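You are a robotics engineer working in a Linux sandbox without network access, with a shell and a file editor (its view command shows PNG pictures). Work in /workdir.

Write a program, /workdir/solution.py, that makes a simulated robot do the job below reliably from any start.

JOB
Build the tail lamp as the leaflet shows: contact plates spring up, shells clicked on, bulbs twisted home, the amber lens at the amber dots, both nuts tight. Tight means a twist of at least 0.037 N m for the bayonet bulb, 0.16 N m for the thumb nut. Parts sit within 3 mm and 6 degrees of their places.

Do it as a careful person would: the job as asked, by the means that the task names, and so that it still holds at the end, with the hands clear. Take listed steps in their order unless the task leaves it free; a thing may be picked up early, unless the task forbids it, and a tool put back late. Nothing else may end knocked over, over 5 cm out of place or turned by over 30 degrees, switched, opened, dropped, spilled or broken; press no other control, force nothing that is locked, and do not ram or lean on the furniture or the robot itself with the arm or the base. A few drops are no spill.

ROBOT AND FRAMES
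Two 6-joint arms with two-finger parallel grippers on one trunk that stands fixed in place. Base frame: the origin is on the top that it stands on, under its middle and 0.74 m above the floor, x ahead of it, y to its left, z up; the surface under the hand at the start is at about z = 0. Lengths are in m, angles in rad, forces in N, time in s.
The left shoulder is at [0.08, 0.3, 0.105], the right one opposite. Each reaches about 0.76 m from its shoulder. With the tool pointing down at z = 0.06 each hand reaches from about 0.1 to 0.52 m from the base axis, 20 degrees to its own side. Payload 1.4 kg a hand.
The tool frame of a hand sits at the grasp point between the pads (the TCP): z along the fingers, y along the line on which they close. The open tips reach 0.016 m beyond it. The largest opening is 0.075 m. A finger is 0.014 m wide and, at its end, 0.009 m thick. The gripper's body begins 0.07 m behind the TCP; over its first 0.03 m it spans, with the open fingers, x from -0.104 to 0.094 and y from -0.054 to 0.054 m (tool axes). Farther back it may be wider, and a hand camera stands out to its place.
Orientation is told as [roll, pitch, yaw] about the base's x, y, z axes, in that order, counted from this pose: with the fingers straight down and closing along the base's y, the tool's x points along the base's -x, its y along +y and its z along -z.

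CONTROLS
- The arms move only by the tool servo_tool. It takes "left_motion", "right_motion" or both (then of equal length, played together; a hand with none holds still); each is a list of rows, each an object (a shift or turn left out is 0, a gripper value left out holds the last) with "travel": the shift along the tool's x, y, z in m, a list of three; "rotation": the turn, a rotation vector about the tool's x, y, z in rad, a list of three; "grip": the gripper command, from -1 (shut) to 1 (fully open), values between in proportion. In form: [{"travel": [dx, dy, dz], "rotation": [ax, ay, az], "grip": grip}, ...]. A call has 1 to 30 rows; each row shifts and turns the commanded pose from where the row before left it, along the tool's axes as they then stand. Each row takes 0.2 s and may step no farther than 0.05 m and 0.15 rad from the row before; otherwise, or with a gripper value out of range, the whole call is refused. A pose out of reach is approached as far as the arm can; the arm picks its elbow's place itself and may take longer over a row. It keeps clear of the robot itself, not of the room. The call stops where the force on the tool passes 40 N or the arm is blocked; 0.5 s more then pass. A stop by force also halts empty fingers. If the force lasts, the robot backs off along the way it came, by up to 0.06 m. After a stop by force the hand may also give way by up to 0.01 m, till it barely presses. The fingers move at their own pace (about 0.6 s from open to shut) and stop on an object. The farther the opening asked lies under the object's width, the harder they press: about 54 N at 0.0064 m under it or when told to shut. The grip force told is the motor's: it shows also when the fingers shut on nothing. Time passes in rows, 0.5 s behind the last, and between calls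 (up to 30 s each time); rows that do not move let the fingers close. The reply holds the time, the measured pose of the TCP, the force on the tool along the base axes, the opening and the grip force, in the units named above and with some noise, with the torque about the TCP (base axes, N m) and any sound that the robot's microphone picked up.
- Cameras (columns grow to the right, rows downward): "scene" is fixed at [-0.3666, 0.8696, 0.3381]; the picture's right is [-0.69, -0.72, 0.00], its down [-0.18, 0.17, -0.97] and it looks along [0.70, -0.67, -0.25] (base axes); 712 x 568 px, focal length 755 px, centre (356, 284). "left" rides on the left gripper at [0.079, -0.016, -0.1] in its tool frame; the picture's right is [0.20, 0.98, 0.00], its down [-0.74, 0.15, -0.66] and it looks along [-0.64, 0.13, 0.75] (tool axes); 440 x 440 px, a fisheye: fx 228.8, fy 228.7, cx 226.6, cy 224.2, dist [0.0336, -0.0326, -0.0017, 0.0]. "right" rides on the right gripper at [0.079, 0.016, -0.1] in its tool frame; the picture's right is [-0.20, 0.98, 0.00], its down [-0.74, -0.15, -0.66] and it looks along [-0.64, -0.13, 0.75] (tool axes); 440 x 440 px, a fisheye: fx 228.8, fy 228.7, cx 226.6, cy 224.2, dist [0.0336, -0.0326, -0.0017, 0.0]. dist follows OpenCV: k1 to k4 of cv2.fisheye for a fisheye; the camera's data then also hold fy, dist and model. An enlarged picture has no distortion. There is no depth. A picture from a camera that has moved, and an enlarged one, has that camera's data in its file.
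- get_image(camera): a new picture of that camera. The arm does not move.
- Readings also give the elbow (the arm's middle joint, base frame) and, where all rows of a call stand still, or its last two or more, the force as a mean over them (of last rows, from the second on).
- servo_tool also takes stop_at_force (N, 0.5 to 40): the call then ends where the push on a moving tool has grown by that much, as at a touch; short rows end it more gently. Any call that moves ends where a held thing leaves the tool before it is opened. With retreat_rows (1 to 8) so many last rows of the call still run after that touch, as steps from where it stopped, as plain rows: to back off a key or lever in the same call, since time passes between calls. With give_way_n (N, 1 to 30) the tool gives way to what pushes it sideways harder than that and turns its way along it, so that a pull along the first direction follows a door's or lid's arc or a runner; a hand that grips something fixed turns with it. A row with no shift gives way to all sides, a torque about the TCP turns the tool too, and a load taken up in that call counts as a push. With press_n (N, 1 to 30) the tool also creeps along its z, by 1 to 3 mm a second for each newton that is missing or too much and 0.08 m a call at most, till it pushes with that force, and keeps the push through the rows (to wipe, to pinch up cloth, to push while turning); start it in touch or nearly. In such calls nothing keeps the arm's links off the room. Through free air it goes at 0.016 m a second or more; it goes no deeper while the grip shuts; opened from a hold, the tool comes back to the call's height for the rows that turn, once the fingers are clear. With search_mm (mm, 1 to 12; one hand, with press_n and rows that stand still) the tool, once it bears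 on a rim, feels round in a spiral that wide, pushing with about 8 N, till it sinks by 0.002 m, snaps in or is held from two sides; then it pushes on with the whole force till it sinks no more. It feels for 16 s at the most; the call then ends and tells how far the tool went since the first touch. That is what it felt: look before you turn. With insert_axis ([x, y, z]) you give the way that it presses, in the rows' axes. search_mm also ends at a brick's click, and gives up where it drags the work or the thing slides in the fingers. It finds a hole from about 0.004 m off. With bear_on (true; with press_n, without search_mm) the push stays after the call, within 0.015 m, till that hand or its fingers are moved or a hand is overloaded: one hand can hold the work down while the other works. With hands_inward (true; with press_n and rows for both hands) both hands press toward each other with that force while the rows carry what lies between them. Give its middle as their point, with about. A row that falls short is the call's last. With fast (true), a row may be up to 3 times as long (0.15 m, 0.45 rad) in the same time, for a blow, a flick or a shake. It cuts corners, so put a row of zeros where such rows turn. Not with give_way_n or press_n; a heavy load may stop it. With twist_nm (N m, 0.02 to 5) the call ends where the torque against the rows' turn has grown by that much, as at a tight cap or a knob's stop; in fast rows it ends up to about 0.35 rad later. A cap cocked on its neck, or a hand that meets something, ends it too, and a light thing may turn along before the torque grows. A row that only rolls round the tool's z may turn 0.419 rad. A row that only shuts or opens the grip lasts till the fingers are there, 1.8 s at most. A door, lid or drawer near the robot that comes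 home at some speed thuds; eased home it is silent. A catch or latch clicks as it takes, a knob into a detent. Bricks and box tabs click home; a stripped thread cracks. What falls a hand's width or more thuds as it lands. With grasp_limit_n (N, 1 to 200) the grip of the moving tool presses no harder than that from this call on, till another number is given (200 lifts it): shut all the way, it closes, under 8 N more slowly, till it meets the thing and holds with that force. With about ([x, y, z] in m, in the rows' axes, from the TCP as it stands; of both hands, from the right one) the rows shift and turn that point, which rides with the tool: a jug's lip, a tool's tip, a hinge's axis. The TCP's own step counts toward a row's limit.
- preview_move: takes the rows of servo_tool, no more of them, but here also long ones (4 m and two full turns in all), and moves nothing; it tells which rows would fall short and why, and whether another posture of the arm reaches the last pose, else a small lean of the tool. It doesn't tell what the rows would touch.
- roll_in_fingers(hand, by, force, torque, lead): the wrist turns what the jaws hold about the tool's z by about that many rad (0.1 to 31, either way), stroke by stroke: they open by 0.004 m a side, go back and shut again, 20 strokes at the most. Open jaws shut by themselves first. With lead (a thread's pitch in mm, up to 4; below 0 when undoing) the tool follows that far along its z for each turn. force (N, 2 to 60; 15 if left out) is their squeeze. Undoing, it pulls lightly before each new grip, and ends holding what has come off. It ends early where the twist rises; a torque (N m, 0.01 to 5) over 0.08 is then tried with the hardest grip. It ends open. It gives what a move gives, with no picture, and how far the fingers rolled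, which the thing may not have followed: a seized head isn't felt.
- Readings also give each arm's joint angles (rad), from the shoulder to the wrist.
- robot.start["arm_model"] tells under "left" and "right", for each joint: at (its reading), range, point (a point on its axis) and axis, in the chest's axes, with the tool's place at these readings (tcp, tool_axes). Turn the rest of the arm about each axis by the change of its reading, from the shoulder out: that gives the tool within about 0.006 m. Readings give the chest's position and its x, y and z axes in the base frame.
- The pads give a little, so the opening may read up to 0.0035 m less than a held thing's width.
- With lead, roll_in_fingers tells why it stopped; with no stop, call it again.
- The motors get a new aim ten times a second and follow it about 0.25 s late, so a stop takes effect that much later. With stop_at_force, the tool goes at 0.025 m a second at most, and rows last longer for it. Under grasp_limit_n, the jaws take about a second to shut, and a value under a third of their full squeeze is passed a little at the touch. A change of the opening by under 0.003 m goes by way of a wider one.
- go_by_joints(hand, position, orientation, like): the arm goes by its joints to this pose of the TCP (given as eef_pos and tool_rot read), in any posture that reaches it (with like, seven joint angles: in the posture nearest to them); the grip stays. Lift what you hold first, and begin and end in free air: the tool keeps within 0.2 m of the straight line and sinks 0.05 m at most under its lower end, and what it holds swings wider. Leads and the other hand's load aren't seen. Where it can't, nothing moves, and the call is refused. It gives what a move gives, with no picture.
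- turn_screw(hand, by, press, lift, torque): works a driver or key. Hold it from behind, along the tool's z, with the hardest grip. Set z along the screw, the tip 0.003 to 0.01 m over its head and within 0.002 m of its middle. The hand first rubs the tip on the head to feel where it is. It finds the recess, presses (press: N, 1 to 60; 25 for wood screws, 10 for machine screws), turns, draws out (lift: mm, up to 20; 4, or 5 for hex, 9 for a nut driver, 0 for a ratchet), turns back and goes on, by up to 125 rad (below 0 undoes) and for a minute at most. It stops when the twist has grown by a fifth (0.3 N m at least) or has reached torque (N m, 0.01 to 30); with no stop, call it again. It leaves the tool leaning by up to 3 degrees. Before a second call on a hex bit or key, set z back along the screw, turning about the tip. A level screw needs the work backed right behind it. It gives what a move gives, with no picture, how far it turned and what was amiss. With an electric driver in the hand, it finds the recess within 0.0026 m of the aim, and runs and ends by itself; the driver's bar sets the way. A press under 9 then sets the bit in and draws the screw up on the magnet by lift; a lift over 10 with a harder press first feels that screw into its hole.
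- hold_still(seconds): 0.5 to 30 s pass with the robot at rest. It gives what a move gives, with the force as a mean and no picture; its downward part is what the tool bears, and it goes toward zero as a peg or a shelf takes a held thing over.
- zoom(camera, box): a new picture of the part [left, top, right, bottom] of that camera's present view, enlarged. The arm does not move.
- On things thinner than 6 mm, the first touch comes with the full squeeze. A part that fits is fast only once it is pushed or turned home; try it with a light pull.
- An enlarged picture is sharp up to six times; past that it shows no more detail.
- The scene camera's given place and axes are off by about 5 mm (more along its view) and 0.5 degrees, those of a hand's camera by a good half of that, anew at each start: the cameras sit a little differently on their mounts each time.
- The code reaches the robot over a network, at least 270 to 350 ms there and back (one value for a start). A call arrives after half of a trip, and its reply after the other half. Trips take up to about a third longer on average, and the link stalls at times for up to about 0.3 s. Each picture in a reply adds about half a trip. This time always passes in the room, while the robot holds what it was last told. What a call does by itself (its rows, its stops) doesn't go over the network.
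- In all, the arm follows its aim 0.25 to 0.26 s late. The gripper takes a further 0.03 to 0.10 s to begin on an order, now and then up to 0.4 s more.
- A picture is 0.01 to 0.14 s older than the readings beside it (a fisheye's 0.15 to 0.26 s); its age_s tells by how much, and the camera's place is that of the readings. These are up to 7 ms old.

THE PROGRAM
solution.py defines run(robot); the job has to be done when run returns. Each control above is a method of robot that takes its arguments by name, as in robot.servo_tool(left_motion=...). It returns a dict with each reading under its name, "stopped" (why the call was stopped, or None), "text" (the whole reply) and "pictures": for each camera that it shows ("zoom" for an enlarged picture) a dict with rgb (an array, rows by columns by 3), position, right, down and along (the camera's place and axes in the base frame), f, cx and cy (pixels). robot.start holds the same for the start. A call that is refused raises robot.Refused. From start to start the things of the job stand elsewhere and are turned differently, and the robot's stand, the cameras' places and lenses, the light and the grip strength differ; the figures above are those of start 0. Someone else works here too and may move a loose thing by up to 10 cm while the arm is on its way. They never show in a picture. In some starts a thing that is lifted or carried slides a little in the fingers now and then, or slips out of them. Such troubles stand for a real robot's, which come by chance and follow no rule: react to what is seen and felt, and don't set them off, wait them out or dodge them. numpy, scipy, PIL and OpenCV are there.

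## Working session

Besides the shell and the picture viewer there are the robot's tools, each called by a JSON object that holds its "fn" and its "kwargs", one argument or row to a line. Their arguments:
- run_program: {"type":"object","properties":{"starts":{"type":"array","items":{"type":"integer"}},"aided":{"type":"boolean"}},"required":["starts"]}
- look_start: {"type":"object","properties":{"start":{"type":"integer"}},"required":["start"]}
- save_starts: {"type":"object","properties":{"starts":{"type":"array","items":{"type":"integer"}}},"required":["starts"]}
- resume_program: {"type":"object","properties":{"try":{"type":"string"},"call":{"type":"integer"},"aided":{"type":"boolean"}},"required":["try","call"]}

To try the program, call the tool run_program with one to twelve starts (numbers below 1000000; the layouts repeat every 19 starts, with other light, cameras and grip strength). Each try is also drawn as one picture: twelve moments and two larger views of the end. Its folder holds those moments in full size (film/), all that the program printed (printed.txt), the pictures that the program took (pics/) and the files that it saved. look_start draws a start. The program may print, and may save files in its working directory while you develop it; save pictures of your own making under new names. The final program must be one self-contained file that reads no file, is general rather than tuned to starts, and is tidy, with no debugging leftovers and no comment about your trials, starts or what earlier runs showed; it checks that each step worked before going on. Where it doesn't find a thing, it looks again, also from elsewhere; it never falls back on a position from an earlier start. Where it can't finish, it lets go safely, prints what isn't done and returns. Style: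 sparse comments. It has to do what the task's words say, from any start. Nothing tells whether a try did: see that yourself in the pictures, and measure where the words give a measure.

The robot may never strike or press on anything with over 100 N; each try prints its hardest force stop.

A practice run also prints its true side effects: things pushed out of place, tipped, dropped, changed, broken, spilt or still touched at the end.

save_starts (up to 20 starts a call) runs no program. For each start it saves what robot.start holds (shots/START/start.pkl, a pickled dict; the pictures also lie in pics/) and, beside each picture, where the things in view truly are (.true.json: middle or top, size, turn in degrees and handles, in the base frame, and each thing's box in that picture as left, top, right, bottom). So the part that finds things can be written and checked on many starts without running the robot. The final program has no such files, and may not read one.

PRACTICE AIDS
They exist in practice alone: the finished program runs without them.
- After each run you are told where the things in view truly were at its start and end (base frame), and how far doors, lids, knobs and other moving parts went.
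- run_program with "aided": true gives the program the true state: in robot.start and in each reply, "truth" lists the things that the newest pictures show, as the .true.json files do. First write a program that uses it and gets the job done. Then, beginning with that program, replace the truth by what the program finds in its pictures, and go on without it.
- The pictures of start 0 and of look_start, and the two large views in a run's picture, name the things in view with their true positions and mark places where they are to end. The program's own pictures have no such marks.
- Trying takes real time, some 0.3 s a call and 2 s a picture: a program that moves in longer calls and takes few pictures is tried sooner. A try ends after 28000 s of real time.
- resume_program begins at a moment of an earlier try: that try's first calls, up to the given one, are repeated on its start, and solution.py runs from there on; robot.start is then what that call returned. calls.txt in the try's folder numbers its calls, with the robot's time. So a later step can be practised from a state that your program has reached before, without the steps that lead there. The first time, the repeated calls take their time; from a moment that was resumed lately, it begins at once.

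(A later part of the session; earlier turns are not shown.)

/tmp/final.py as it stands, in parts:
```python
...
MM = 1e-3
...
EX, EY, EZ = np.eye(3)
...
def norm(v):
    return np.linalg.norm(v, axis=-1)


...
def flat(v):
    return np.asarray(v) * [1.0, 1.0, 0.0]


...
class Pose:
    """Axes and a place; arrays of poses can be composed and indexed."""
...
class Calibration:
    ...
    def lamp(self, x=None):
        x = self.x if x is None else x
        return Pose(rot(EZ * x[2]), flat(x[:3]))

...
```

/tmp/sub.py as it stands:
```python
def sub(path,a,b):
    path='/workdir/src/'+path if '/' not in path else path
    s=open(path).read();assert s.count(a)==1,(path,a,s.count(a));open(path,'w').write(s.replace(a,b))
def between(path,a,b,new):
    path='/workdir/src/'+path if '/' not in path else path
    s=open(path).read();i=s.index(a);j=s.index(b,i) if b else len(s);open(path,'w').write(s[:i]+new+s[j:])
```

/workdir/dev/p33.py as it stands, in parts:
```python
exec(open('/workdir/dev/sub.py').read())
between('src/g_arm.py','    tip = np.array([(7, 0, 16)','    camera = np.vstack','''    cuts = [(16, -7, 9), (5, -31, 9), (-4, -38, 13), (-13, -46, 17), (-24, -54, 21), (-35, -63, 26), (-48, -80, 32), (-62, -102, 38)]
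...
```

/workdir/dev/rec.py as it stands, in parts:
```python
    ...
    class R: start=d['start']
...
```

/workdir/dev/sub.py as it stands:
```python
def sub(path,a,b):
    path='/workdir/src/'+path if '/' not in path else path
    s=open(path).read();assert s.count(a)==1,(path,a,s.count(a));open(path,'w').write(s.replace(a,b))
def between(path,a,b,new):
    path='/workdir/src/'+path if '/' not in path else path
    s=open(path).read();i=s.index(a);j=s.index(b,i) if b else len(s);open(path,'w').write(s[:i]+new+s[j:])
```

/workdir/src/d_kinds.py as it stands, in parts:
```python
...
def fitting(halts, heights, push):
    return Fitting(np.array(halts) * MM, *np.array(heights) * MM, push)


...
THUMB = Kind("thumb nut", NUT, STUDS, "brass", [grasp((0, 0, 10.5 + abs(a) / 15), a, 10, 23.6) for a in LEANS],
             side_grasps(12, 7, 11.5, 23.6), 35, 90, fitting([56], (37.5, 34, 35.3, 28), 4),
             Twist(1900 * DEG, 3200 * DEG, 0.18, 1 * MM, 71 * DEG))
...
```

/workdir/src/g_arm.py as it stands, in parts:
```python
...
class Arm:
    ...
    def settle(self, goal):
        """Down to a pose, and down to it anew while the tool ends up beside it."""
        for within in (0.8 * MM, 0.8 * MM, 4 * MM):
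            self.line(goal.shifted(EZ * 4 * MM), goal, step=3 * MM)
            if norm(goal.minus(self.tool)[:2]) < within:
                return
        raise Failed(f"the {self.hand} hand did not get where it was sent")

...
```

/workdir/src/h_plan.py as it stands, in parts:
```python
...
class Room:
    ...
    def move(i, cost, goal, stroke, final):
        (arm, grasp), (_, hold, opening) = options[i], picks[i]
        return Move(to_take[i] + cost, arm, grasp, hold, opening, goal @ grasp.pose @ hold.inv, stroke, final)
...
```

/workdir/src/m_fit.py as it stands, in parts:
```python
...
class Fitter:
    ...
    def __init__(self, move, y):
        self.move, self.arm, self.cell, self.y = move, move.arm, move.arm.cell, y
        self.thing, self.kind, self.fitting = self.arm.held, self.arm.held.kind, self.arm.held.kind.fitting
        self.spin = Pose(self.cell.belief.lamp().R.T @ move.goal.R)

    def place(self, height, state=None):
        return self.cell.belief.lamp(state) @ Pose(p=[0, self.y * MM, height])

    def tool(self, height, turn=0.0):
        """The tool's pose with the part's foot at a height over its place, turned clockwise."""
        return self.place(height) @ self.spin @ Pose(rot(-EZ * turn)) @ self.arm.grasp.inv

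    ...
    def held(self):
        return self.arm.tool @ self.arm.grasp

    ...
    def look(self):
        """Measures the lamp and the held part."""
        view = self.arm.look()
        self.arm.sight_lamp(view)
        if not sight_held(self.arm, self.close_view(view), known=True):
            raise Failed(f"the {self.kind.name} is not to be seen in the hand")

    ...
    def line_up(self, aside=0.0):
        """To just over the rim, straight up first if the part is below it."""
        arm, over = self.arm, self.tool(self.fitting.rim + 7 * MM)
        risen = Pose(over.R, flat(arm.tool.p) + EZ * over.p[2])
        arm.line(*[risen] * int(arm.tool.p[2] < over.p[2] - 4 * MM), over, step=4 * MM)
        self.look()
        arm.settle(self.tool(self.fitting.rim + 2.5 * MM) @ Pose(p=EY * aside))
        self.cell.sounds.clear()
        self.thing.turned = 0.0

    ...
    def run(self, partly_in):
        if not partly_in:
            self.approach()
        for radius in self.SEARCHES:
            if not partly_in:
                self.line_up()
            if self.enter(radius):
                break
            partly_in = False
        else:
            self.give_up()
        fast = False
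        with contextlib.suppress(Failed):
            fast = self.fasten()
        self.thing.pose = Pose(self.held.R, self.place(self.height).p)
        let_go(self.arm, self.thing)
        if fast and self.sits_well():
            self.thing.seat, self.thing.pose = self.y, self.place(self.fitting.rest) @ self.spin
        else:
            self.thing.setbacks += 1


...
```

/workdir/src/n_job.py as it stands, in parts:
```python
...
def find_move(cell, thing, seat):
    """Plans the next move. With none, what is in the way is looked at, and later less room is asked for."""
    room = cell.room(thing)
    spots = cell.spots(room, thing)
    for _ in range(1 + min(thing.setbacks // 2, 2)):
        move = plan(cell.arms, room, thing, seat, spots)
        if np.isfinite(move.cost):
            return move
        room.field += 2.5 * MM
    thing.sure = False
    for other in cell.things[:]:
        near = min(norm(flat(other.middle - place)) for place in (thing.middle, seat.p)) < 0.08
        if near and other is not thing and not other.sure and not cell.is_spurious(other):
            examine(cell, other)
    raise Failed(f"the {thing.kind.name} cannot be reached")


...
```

View /tmp/a.png

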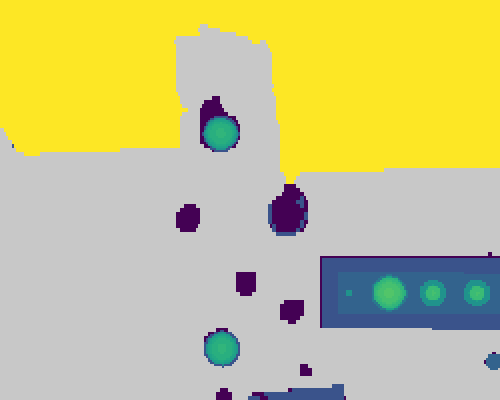

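```bash
cd /workdir && cat > dev/p34.py <<'E'
exec(open('/workdir/dev/sub.py').read())
sub('src/n_job.py','range(1 + min(thing.setbacks // 2, 2))','range(1 + min(thing.setbacks, 5))')
sub('src/m_fit.py','''        arm.settle(self.tool(self.fitting.rim + 2.5 * MM) @ Pose(p=EY * aside))
''','''        for again in range(3 * self.wary, -1, -1):
            arm.settle(self.tool(self.fitting.rim + (2.5 + 1.5 * self.wary) * MM) @ Pose(p=EY * aside))
            if again:
                self.look()
                if norm(flat(self.held.p - self.place(0).p)) < 0.7 * MM:
                    break
''')
sub('src/m_fit.py','''        """To just over the rim, straight up first if the part is below it."""''','''        """To just over the rim, straight up first if the part is below it; when wary, till it is seen to be there."""''')
sub('src/m_fit.py','''        self.spin = Pose(self.cell.belief.lamp().R.T @ move.goal.R)
''','''        self.spin, self.wary = Pose(self.cell.belief.lamp().R.T @ move.goal.R), False
''')
sub('src/m_fit.py','''            partly_in = False
        else:''','''            partly_in, self.wary = False, self.kind is not THUMB
        else:''')
E
python3 dev/p34.py; sed -i 's/^D=pickle.*//; s/^c=ck(.029_start48.*//; s/^A=\[d for.*//; s/^print(.ok but.*//' dev/m71.py; python3 dev/m71.py;  cat src/k_examine.py
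```

```text
029_start48 [0, 0, 0] left cost 3.7 True open 23 [-0.45 -0.21 -0.87] [  7.   0. 126.  82.  -9. -16.] room 15 3.0s
   travel ok [135.93 273.42  57.66] 12.279405240999013
029_start48 [0.008, 0.005, 0] left cost 2.6 True open 12 [-0.31 -0.14 -0.94] [  6. -10. 128.  80.  -6. -18.] room 14 2.6s
   travel ok [142.9  277.86  55.4 ] 12.182301929944565
029_start48 [-0.008, -0.004, -0.003] no Failed('the contact plate cannot be reached')
029_start48 [-0.008, 0.008, 0] left cost 4.1 True open 23 [-0.45 -0.21 -0.87] [ 10.  -1. 128.  83.  -7. -13.] room 7 2.5s
   travel ok [127.87 281.43  57.67] 6.892855434708502
029_start47 [0, 0, 0] left cost 5.0 True open 23 [-0.19  0.14 -0.97] [-58.  -3. 120.  76.  -5.  12.] room 4 2.5s
   travel ok [128.46 181.83  62.17] 12.957975985628089
029_start47 [0.008, 0.005, 0] left cost 5.0 True open 23 [-0.19  0.14 -0.97] [-55.  -3. 120.  76.  -5.  15.] room 5 2.3s
   travel ok [135.99 186.5   62.18] 13.555790032515489
029_start47 [-0.008, -0.004, -0.003] left cost 5.6 True open 23 [-0.19  0.14 -0.97] [-60.  -3. 121.  75.  -6.  10.] room 2 4.2s
   travel ok [121.61 178.5   59.12] 12.05302411793259
029_start47 [-0.008, 0.008, 0] left cost 6.4 True open 23 [-0.23  0.23 -0.94] [-59.   1. 119.  79.  -4.  11.] room 6 4.0s
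   travel ok [121.82 189.89  62.33] 11.028818185841047
# ---------------------------------------------------------------- recognising a part from close by

def plate_guesses(view, dark, place):
    """The poses that put three of a contact plate's rivets on copper spots and explain its black disc best."""
    size = view.scale(place) * MM
    inside = cv2.morphologyEx(np.uint8(dark & (view.hidden == 0)), cv2.MORPH_OPEN, disc(1.5 * size))
    inside = cv2.erode(cv2.dilate(inside, disc(9 * size)), disc(11 * size))
    warmth = (view.smooth[..., 0] - view.smooth[..., 2]) * inside
    copper = cv2.GaussianBlur(warmth, (0, 0), 1.2 * size) - cv2.GaussianBlur(warmth, (0, 0), 2.6 * size)
    spots = np.argwhere((copper == cv2.dilate(copper, disc(6 * size))) & (copper > 0.5))[:, ::-1]
    spots = spots[norm(spots - view.pixels(place)) < 18 * size]
    spots = spots[np.argsort(-copper[spots[:, 1], spots[:, 0]])[:6]]
    if len(spots) < 3:
        return []
    frame = turn_onto(EZ, place - view.pose.p)
    rays = view.rays(spots) @ frame
    seen = np.array(list(itertools.combinations(rays[:, :2] / rays[:, 2:], 3)))
    triples = np.array(list(itertools.permutations(PLATE.rivets * MM + EZ, 3)))
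    affine = np.linalg.solve(triples[:, None], seen).reshape(-1, 3, 2)
    _, stretch, axes = np.linalg.svd(affine[:, :2].transpose(0, 2, 1))
    distance = 1 / stretch[:, :1]
    slant = axes[:, 1] * np.sqrt(1 - (stretch[:, 1:] * distance) ** 2 + 1e-9)
    xy = np.concatenate([np.dstack([affine[:, :2] * distance[..., None], k * slant]) for k in (-1, 1)])
    R = frame @ np.dstack([xy[:, 0], xy[:, 1], np.cross(xy[:, 0], xy[:, 1])])
    face = view.pose.p + np.tile(np.c_[affine[:, 2] * distance, distance], (2, 1)) @ frame.T
    up = R[..., 2] @ frame[:, 2] < 0
    poses = Pose(R, face - R[..., 2] * 4 * MM * up[:, None])

    def seen_at(image, points, origins):
        return sample(np.float32(image), view.pixels(points * MM @ R.transpose(0, 2, 1) + origins[:, None])).mean(1)
    score = (2 * seen_at(np.clip(copper / copper.max() * 2, -1, 1), PLATE.rivets, face) + seen_at(dark, spokes(24) * 12, face)
             - seen_at(dark, spokes(24) * 16, poses.p + R[..., 2] * 2 * MM) - (np.abs(face[:, 2] - 0.012) > 0.03))
    guesses = []
    for i in np.argsort(-score)[:80]:
        if len(guesses) < 14 and all(norm(poses[i].minus(other)[3:]) > 10 * DEG for other in guesses):
            guesses.append(poses[i])
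    return guesses + [Pose(turn_onto(pose.z, EZ) @ pose.R, pose.p) for pose in guesses if pose.z[2] > 0.8][:3]


def round_guesses(view, kind, place, floors):
    """The poses in which a turned part may stand or lie, at some heights, where a blob of its colour is seen."""
    lying = [spin.R @ rot(EY * kind.lying * DEG) for spin in turns(24)]
    poses = [resting(kind.model, R).shifted(EZ * floor) for R in [np.eye(3), rot(EX * np.pi)] + lying for floor in floors]
    coloured = EZ * 9 * MM if kind is LIGHT else kind.model.middle
    return [pose.shifted(flat(view.on_plane(view.pixels(place), pose(coloured)[2]) - pose(coloured))) for pose in poses]


def merit(fit):
    return fit.count * (1.5 - 0.5 / max(fit.share, 0.01)) * (1.25 if fit.pose.z[2] > 0.7 else 1)


def recognise(view, table, blob, floors):
    """The kind and the fit that explain a close view of a blob best."""
    size = view.scale(blob.place) * MM
    if blob.shade == CONTACT.shade:
        guesses = plate_guesses(view, shades(view, table)["dark"], blob.place)
        for _ in range(2):
            fits = [(CONTACT, fit_edges([view], PLATE, pose, spread(8 * MM, 10 * DEG), 1.5 * size)) for pose in guesses]
            guesses = [fit.pose for _, fit in sorted(fits, key=lambda pair: -merit(pair[1]))[:6]]
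    else:
        guesses = [(kind, pose) for kind in KINDS if kind.shade == blob.shade
                   for pose in round_guesses(view, kind, blob.place, floors)]
        scores = [slide_edges(view, kind.model, pose, 9 * size, 0.6 * size)[1] + (pose.z[2] > 0.9) for kind, pose in guesses]
        fits = []
        for kind, pose in [guesses[i] for i in np.argsort(scores)[::-1][:6]]:
            sway = 1 * DEG + 6 * DEG * EZ * (abs(pose.z[2]) < 0.9)
            fits.append((kind, locate(view, kind.model, pose, spread([0.01, 0.01, 0.004], sway), 0.01, 0.012)))
    return max(fits, key=lambda pair: merit(pair[1]), default=(None, Fit(None, 0.0, 0, None)))


def sight_thing(arm, thing, across, least=0.42, askew=False):
    """Looks closely at a thing that lies where it is believed, give or take across, and corrects its pose."""
    view = arm.unblocked(arm.look() if thing.kind is FRAME else arm.zoom(thing.points, across + 4 * MM), thing)
    doubt = arm.belief.doubt(arm.belief.slopes(arm.hand, view.q, lambda x: thing.pose))
    tilt = (0.5 if thing.pose.z[2] > 0.999 and not askew else 3) * DEG
    spin = (0.5 if isinstance(thing.model, Round) and thing.upright else 6) * DEG
    doubt += np.diag([across, across, max((3 if askew else 1.5) * MM, across / 6), tilt, tilt, spin]) ** 2
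    fit = locate(view, thing.model, thing.pose, np.linalg.inv(doubt), across, 2 * np.sqrt(doubt[2, 2]))
    if fit.share > least:
        thing.pose = fit.pose
    return fit.share > least


def sight_held(arm, view=None, known=False):
    """Measures how the held thing sits in the fingers, between which it may have slid or swung; a globe also rolls."""
    thing = arm.held
    thing.pose = arm.tool @ arm.grasp
    view = arm.unblocked(view or (arm.look() if thing.kind is FRAME else arm.zoom(thing.points, 9 * MM)), thing)
    tool, pinch, rolls = arm.belief.tool(arm.hand, view.q), Pose(p=EZ * 9 * MM), thing.kind is LIGHT

    def fit(turn, slide, swing, across, deep):
        pose, tilt = tool @ pinch @ Pose(rot(np.radians(turn))) @ pinch.inv @ arm.grasp, swing if rolls else 1 * DEG
        at_pinch = np.kron(np.eye(2), tool.R.T)
        at_pinch[:3, 3:] = tool.R.T @ np.cross(tool(pinch.p) - pose.p, np.eye(3))
        prior = at_pinch.T @ spread([slide, 0.7 * MM, slide], [tilt, swing, tilt]) @ at_pinch
        return locate(view, thing.model, pose, prior, across, deep)
    best = fit(np.zeros(3), (1 if known else 2.5) * MM, (1.5 if known else 2.5) * DEG, 4 * MM, 4 * MM)
    if best.share < 0.6 or thing.kind is FRAME:
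        swings = [0, -5, 5, -10, 10, -18, 18] + [-28, 28, -40, 40] * (thing.kind is not FRAME)
        for turn in [EY * a for a in swings] + [(a, b, 0) for a in (-8, 8, -16, 16) for b in (0, -12, 12)] * rolls:
            other = fit(turn, 5 * MM, 4 * DEG, 10 * MM, 5 * MM * (not any(turn)))
            if other.count > 1.1 * best.count and other.share > best.share:
                best = other
    if best.share > 0.35:
        arm.grasp, thing.pose = tool.inv @ best.pose, best.pose
    return best.share > 0.35


def unclaimed_blobs(cell, arm, view, thing):
    """Blobs of a thing's colour near where it was that are no other thing's, the nearest first."""
    def claimed(blob):
        gap = min(norm(flat(blob.place - thing.middle)), 0.03)
        return any(norm(flat(blob.place - other.middle)) < gap for other in cell.things
                   if other.kind.shade == blob.shade and other is not thing)
    found = [blob for blob in blobs(view, shades(view, arm.table)) if blob.shade == thing.kind.shade
             and norm(blob.place - thing.middle) < 0.14 and plausible(cell, blob.shade, blob.place) and not claimed(blob)]
    return sorted(found, key=lambda blob: norm(blob.place - thing.middle))


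def examine(cell, thing):
    """Looks at a thing, from several sides if need be, till its kind and pose are sure; forgets it if they are not."""
    used, thing.sure = [], False
    for _ in range(3 if thing.votes > 0.4 else 1):
        arm, tool = cell.viewpoint(thing.middle, 0.08, used)
        cell.engage(arm)
        used.append(tool(arm.belief.mounts[arm.hand].p))
        with contextlib.suppress(Failed):
            arm.travel(tool, OPENING)
        if thing.kind is FRAME:
            thing.sure = sight_thing(arm, thing, 0.03, 0.55)
        else:
            for blob in unclaimed_blobs(cell, arm, arm.unblocked(arm.look(), thing), thing)[:2]:
                view = arm.zoom(blob.place[None], np.hypot(thing.model.radius, thing.model.height / 2) + 0.012)
                on_lamp = (np.abs(cell.belief.lamp().inv(blob.place)[:2]) < (0.065, 0.18)).all()
                kind, fit = recognise(arm.unblocked(view, thing), arm.table, blob, (0.004, 0.017, 0.032) if on_lamp else (0,))
                if fit.share > 0.5:
                    thing.kind, thing.pose, thing.sure = kind, fit.pose, True
                    break
        if thing.sure:
            if angle(thing.pose.z, EZ) < 6 * DEG:
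                thing.pose.R = turn_onto(thing.pose.z, EZ) @ thing.pose.R
            thing.votes = 1.0
            return
    cell.things.remove(thing)
```

```bash
cd /workdir && ls && cat mk.sh && cat dev/rec.py && wc -l src/*.py
```

```text
__pycache__
dev
ev.sh
lg.sh
mk.sh
mont.py
old
pics
q.sh
runs
shots
solution.py
src
start0
tab.py
#!/bin/sh
cd /workdir; cat src/[a-z]_*.py dev/rec.py "$@" > solution.py; python3 -m py_compile solution.py
# ---- development recorder
import pickle, time, os
from PIL import Image
np.set_printoptions(linewidth=200,suppress=True,precision=1)
LOG=open('log.txt','w');N=[0];CPU=[0];SC=np.array([MM]*3+[DEG]*3)
def P(*a): print(N[0],*a,file=LOG,flush=True)
_call=Cell.call
def _c(self,name,**k):
    CPU[0]=time.process_time()
    try: r=_call(self,name,**k)
    except Failed as e: P('REFUSED',name,e);raise
    N[0]+=1
    if name not in('get_image','zoom'):
        h=k.get('hand') or ('left' if 'left_motion' in k else 'right');a=self.arms[HANDS.index(h)]
        extra=[l for l in r['text'].split('\n') if l and not l.startswith(('left_','right_','t:','chest','left joint','right joint'))]
        opt={x:y for x,y in k.items() if not x.endswith('motion') and x not in('hand','insert_axis')};extra=[l for l in extra if not l.startswith(('stopped','stops so far','head pan'))]
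        a.torque=np.array(r.get(h+'_ft_torque',[0,0,0]))
        if name=='go_by_joints': P('  sync',h[0],a.tool.p*1000,r['stopped'] or '',extra or '')
        elif name!='preview_move': P(' ',h[0],len(k.get(h+'_motion',[])),'t%.0f'%r['t'],a.tool.p*1000,'F',np.round(r[h+'_wrist_force']).astype(int),'Tz%.2f'%a.torque[2],'w%.1f'%(a.opening*1000),opt or '',r['stopped'] or '',extra or '')
    elif 'heard' in r['text']: P('  pic',[l for l in r['text'].split('\n') if 'heard' in l])
    return r
Cell.call=_c
def _draw(v,model,pose,text):
    k=440/v.size.max();im=cv2.resize((255*(v.rgb/255)**.7*(1-.3*v.hidden[...,None])).astype('uint8'),None,fx=k,fy=k)
    for u in in_picture(v,model,pose)[1]: cv2.circle(im,tuple(np.round(((u+.5)*k-.5)*16).astype(int).tolist()),8,(255,0,255),-1,cv2.LINE_AA,4)
    cv2.putText(im,text,(3,14),0,.45,(255,255,0),1,cv2.LINE_AA);return im
_locate=locate
def locate(view,model,pose,prior,across,deep=0.,turn=0.):
    f=_locate(view,model,pose,prior,across,deep,turn);name={id(SHELL):'shell',id(LENS):'lens',id(BULB):'bulb',id(NUT):'nut',id(STUD):'stud'}.get(id(model),type(model).__name__)
    P('   fit',name,'%.2f'%f.share,f.count,f.pose.p*1000,'d',f.pose.minus(pose)/SC)
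    os.makedirs('fit',exist_ok=True);Image.fromarray(_draw(view,model,f.pose,'%d %s %.2f'%(N[0],name,f.share))).save('fit/%03d_%s.jpg'%(N[0],name),quality=88)
    pickle.dump((view.pose.R,view.pose.p,f.pose.R,f.pose.p,pose.R,pose.p,np.packbits(view.hidden),prior,across,deep),open('fit/%03d_%s.pkl'%(N[0],name),'wb'))
    return f
NAMED={'bulb contact plate':CONTACT,'socket shell':SOCKET,'bayonet bulb':LIGHT,'amber lens':AMBER,'red lens':RED,'white lens':WHITE,'bezel':FRAME,'thumb nut':THUMB}
def checkpoint(cell,name):
    b=cell.belief;T=lambda p:p and (p.R,p.p)
    d=dict(n=N[0],x=b.x,P=b.P,start=cell.start0,things=[(t.kind.name,T(t.pose),t.seat,t.sure,t.votes,t.tried) for t in cell.things],fix=cell.fixtures,bare=cell.bare,
           arms=[(T(a.aim),T(a.read),a.q,a.opening,a.held and cell.things.index(a.held),T(a.grasp),a.table,a.parked) for a in cell.arms])
    pickle.dump(d,open('ck_%s.pkl'%name,'wb'));P('== checkpoint',name,'cpu %.0f'%CPU[0])
def restore(robot,path):
    d=pickle.load(open('/workdir/runs/'+path,'rb'))
    class R: start=d['start']
    cell=Cell(R);cell.robot=robot;cell.start0=d['start'];cell.belief.x,cell.belief.P=d['x'],d['P'];N[0]=d['n'];cell.fixtures,cell.bare=d['fix'],d['bare'];K={k.name:k for k in KINDS}
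    for n,p,*s in d['things']: t=Thing(K[n],Pose(*p));t.seat,t.sure,t.votes,t.tried=s;cell.things.append(t)
    for a,(aim,read,q,o,h,g,a.table,a.parked) in zip(cell.arms,d['arms']):
        a.aim,a.read,a.q,a.opening=Pose(*aim),Pose(*read),q,o;a.held=None if h is None else cell.things[h];a.grasp=g and Pose(*g)
    return cell
def wrap(owner,name,before=None,after=None):
    d=owner if isinstance(owner,dict) else None;f=d[name] if d else getattr(owner,name)
    def g(*a,**k):
        if before: before(*a,**k)
        try: r=f(*a,**k)
        except Failed as e:
            if not hasattr(e,'told'): e.told=1;P('FAILED in',name,e)
            raise
        if after: after(r,*a,**k)
        return r
    if d: d[name]=g
    else: setattr(owner,name,g)
TRUE={}
def _truth(r,cell,*a,**k):
    tr=r.get('truth') or []
    if isinstance(tr,dict): tr=tr['things']
    if a[0] in('get_image','zoom'):
        TRUE['all']=tr
        for t in tr:
            if 'back' in t['name']: TRUE['back']=np.array(t['centre'])*[1,1,0]
            if t['name'] not in NAMED and 'centre' in t and sum(u['name']==t['name'] for u in tr)==1:
                was=TRUE.setdefault(t['name'],t)
                if norm(np.array(was['centre'])-t['centre'])>.004 or abs(was.get('yaw',0)-t.get('yaw',0))>3: P('>> MOVED',t['name'],was['centre'],t['centre'],was.get('yaw'),t.get('yaw'));TRUE[t['name']]=t
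wrap(Cell,'call',after=_truth)
def T(f,tag,new=False):
    arm=f.arm
    if new and TRUE.get('all'): arm.cell.call('get_image',camera=arm.hand)
    s=TRUE.get('back',arm.cell.belief.lamp().p)+[0,f.y*MM,0];pose=arm.tool@arm.grasp;est=arm.belief.lamp().inv(pose.p)-[0,f.y*MM,0]
    tr=[(*np.round((np.array(t['centre'])-s)*1000).astype(int).tolist()[:2],round(t['foot_top_z'][0]*1000),t['yaw'],t['tilt']) for t in TRUE.get('all',[]) if norm((np.array(t['centre'])-s)[:2])<.025 and NAMED.get(t['name']) is f.kind]
    P('>>',tag,f.kind.name.replace(' ','_'),f.y,arm.hand[0],'est',est*1000,'tilt %.0f'%(angle(pose.z,EZ)/DEG),'true',*(tr[0] if tr else ''),*([(int(round((t['centre'][0]-s[0])*1000)),int(round((t['centre'][1]-s[1])*1000)),round(t['foot_top_z'][0]*1000),t['tilt']) for t in TRUE.get('all',[]) if 'lens' in t['name']] if f.kind is FRAME else []))
def _turn(r,f,h,a,b,*x,**k):
    arm=f.arm
    if b>a:
        P('>> stroke %.0f'%(b/DEG),'stop',None if r is None else round(r/DEG),'Tz %.2f'%arm.torque[2],'off',(arm.tool(arm.grasp.p)-f.place(h).p)*1000)
        f.n=getattr(f,'n',0)+1
        if r is not None or f.n%4==1: T(f,'turned',True)
G=globals()
wrap(Cell,'__init__',after=lambda r,c,robot:setattr(c,'start0',{k:v for k,v in robot.start.items() if k!='truth'}))
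wrap(Fitter,'look',after=lambda r,f:T(f,'look'));wrap(TwistFitter,'turn',after=_turn);wrap(Fitter,'sits_well',after=lambda r,f:P('>> sits',r,f.thing.pose.minus(f.place(f.fitting.rest)@f.spin)/SC))
for _c_ in (Fitter,ShellFitter,BezelFitter,NutFitter): wrap(_c_,'enter',after=lambda r,f,*a:T(f,'entered' if r else 'STUCK',True))
wrap(Fitter,'press',after=lambda r,f:T(f,'pressed',True));wrap(TwistFitter,'fasten',after=lambda r,f:P('>> tight',r))
wrap(Fitter,'run',after=lambda r,f,*a:(T(f,'LEFT',True),checkpoint(f.cell,'%s%d'%(f.kind.name.split()[-1],f.y))))
wrap(G,'take',lambda c,t,m,*a:P('## take',t.kind.name,t.middle*1000,'tilt %.0f'%(angle(t.pose.z,EZ)/DEG),m.arm.hand,'cost %.1f lean %.0f'%(m.cost,angle(m.hold.z,-EZ)/DEG),'final %d'%(m.stroke/DEG) if m.final else ('to',m.goal.p*1000,int(angle(m.goal.z,EZ)/DEG))))
wrap(G,'examine',lambda c,t:P('## examine',t.kind.name,t.middle*1000,'%.2f'%t.votes));wrap(G,'recognise',after=lambda r,*a:P('   recognised',r[0] and r[0].name,'%.2f'%r[1].share,r[0] and (r[1].pose.p*1000,int(angle(r[1].pose.z,EZ)/DEG))))
wrap(G,'survey',lambda *a,**k:P('## survey'),lambda r,c,**k:(checkpoint(c,'first') if k else 0,P([(t.kind.name.split()[-1],round(float(t.votes),2),*np.int32(t.middle/MM)[:2].tolist()) for t in c.things]),checkpoint(c,'survey')))
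for _n in('advance','put_down'): wrap(G,_n)
wrap(Arm,'travel')
wrap(G,'recover',lambda *a:P('## recover'))
wrap(Arm,'settle',after=lambda r,a,g,*x,**k:P('   settled',a.tool.minus(g)/SC,'lead',a.lead/SC))
def which(robot):
    if not os.path.exists('/tmp/cams.pkl'): return -1
    return int(np.argmin(norm(pickle.load(open('/tmp/cams.pkl','rb'))-robot.start['pictures']['scene']['position'])))
class Budget(Exception): pass
CAP=[1200]
def _cap(cell,kind):
    if N[0]>CAP[0]: P('STOPPED budget',kind.name);raise Budget
wrap(G,'work_on',_cap)
_run=run
def run(robot):
    global ST
    ST=which(robot);P('start',ST)
    try: _run(robot)
    except Budget: print('budget')
    P('cpu %.0f'%CPU[0])
def begin(robot):
    global ST
    cell=Cell(robot);ST=which(robot);P('start',ST)
    for arm in cell.arms: arm.sight_fingers(arm.view(robot.start["pictures"][arm.hand]))
    survey(cell,first=True);return cell
   100 src/a_base.py
   225 src/b_vision.py
   221 src/c_models.py
    96 src/d_kinds.py
    71 src/e_kin.py
    82 src/f_belief.py
   286 src/g_arm.py
   172 src/h_plan.py
   105 src/i_cell.py
   210 src/j_survey.py
   144 src/k_examine.py
    95 src/l_handle.py
   262 src/m_fit.py
    97 src/n_job.py
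  2166 total
```

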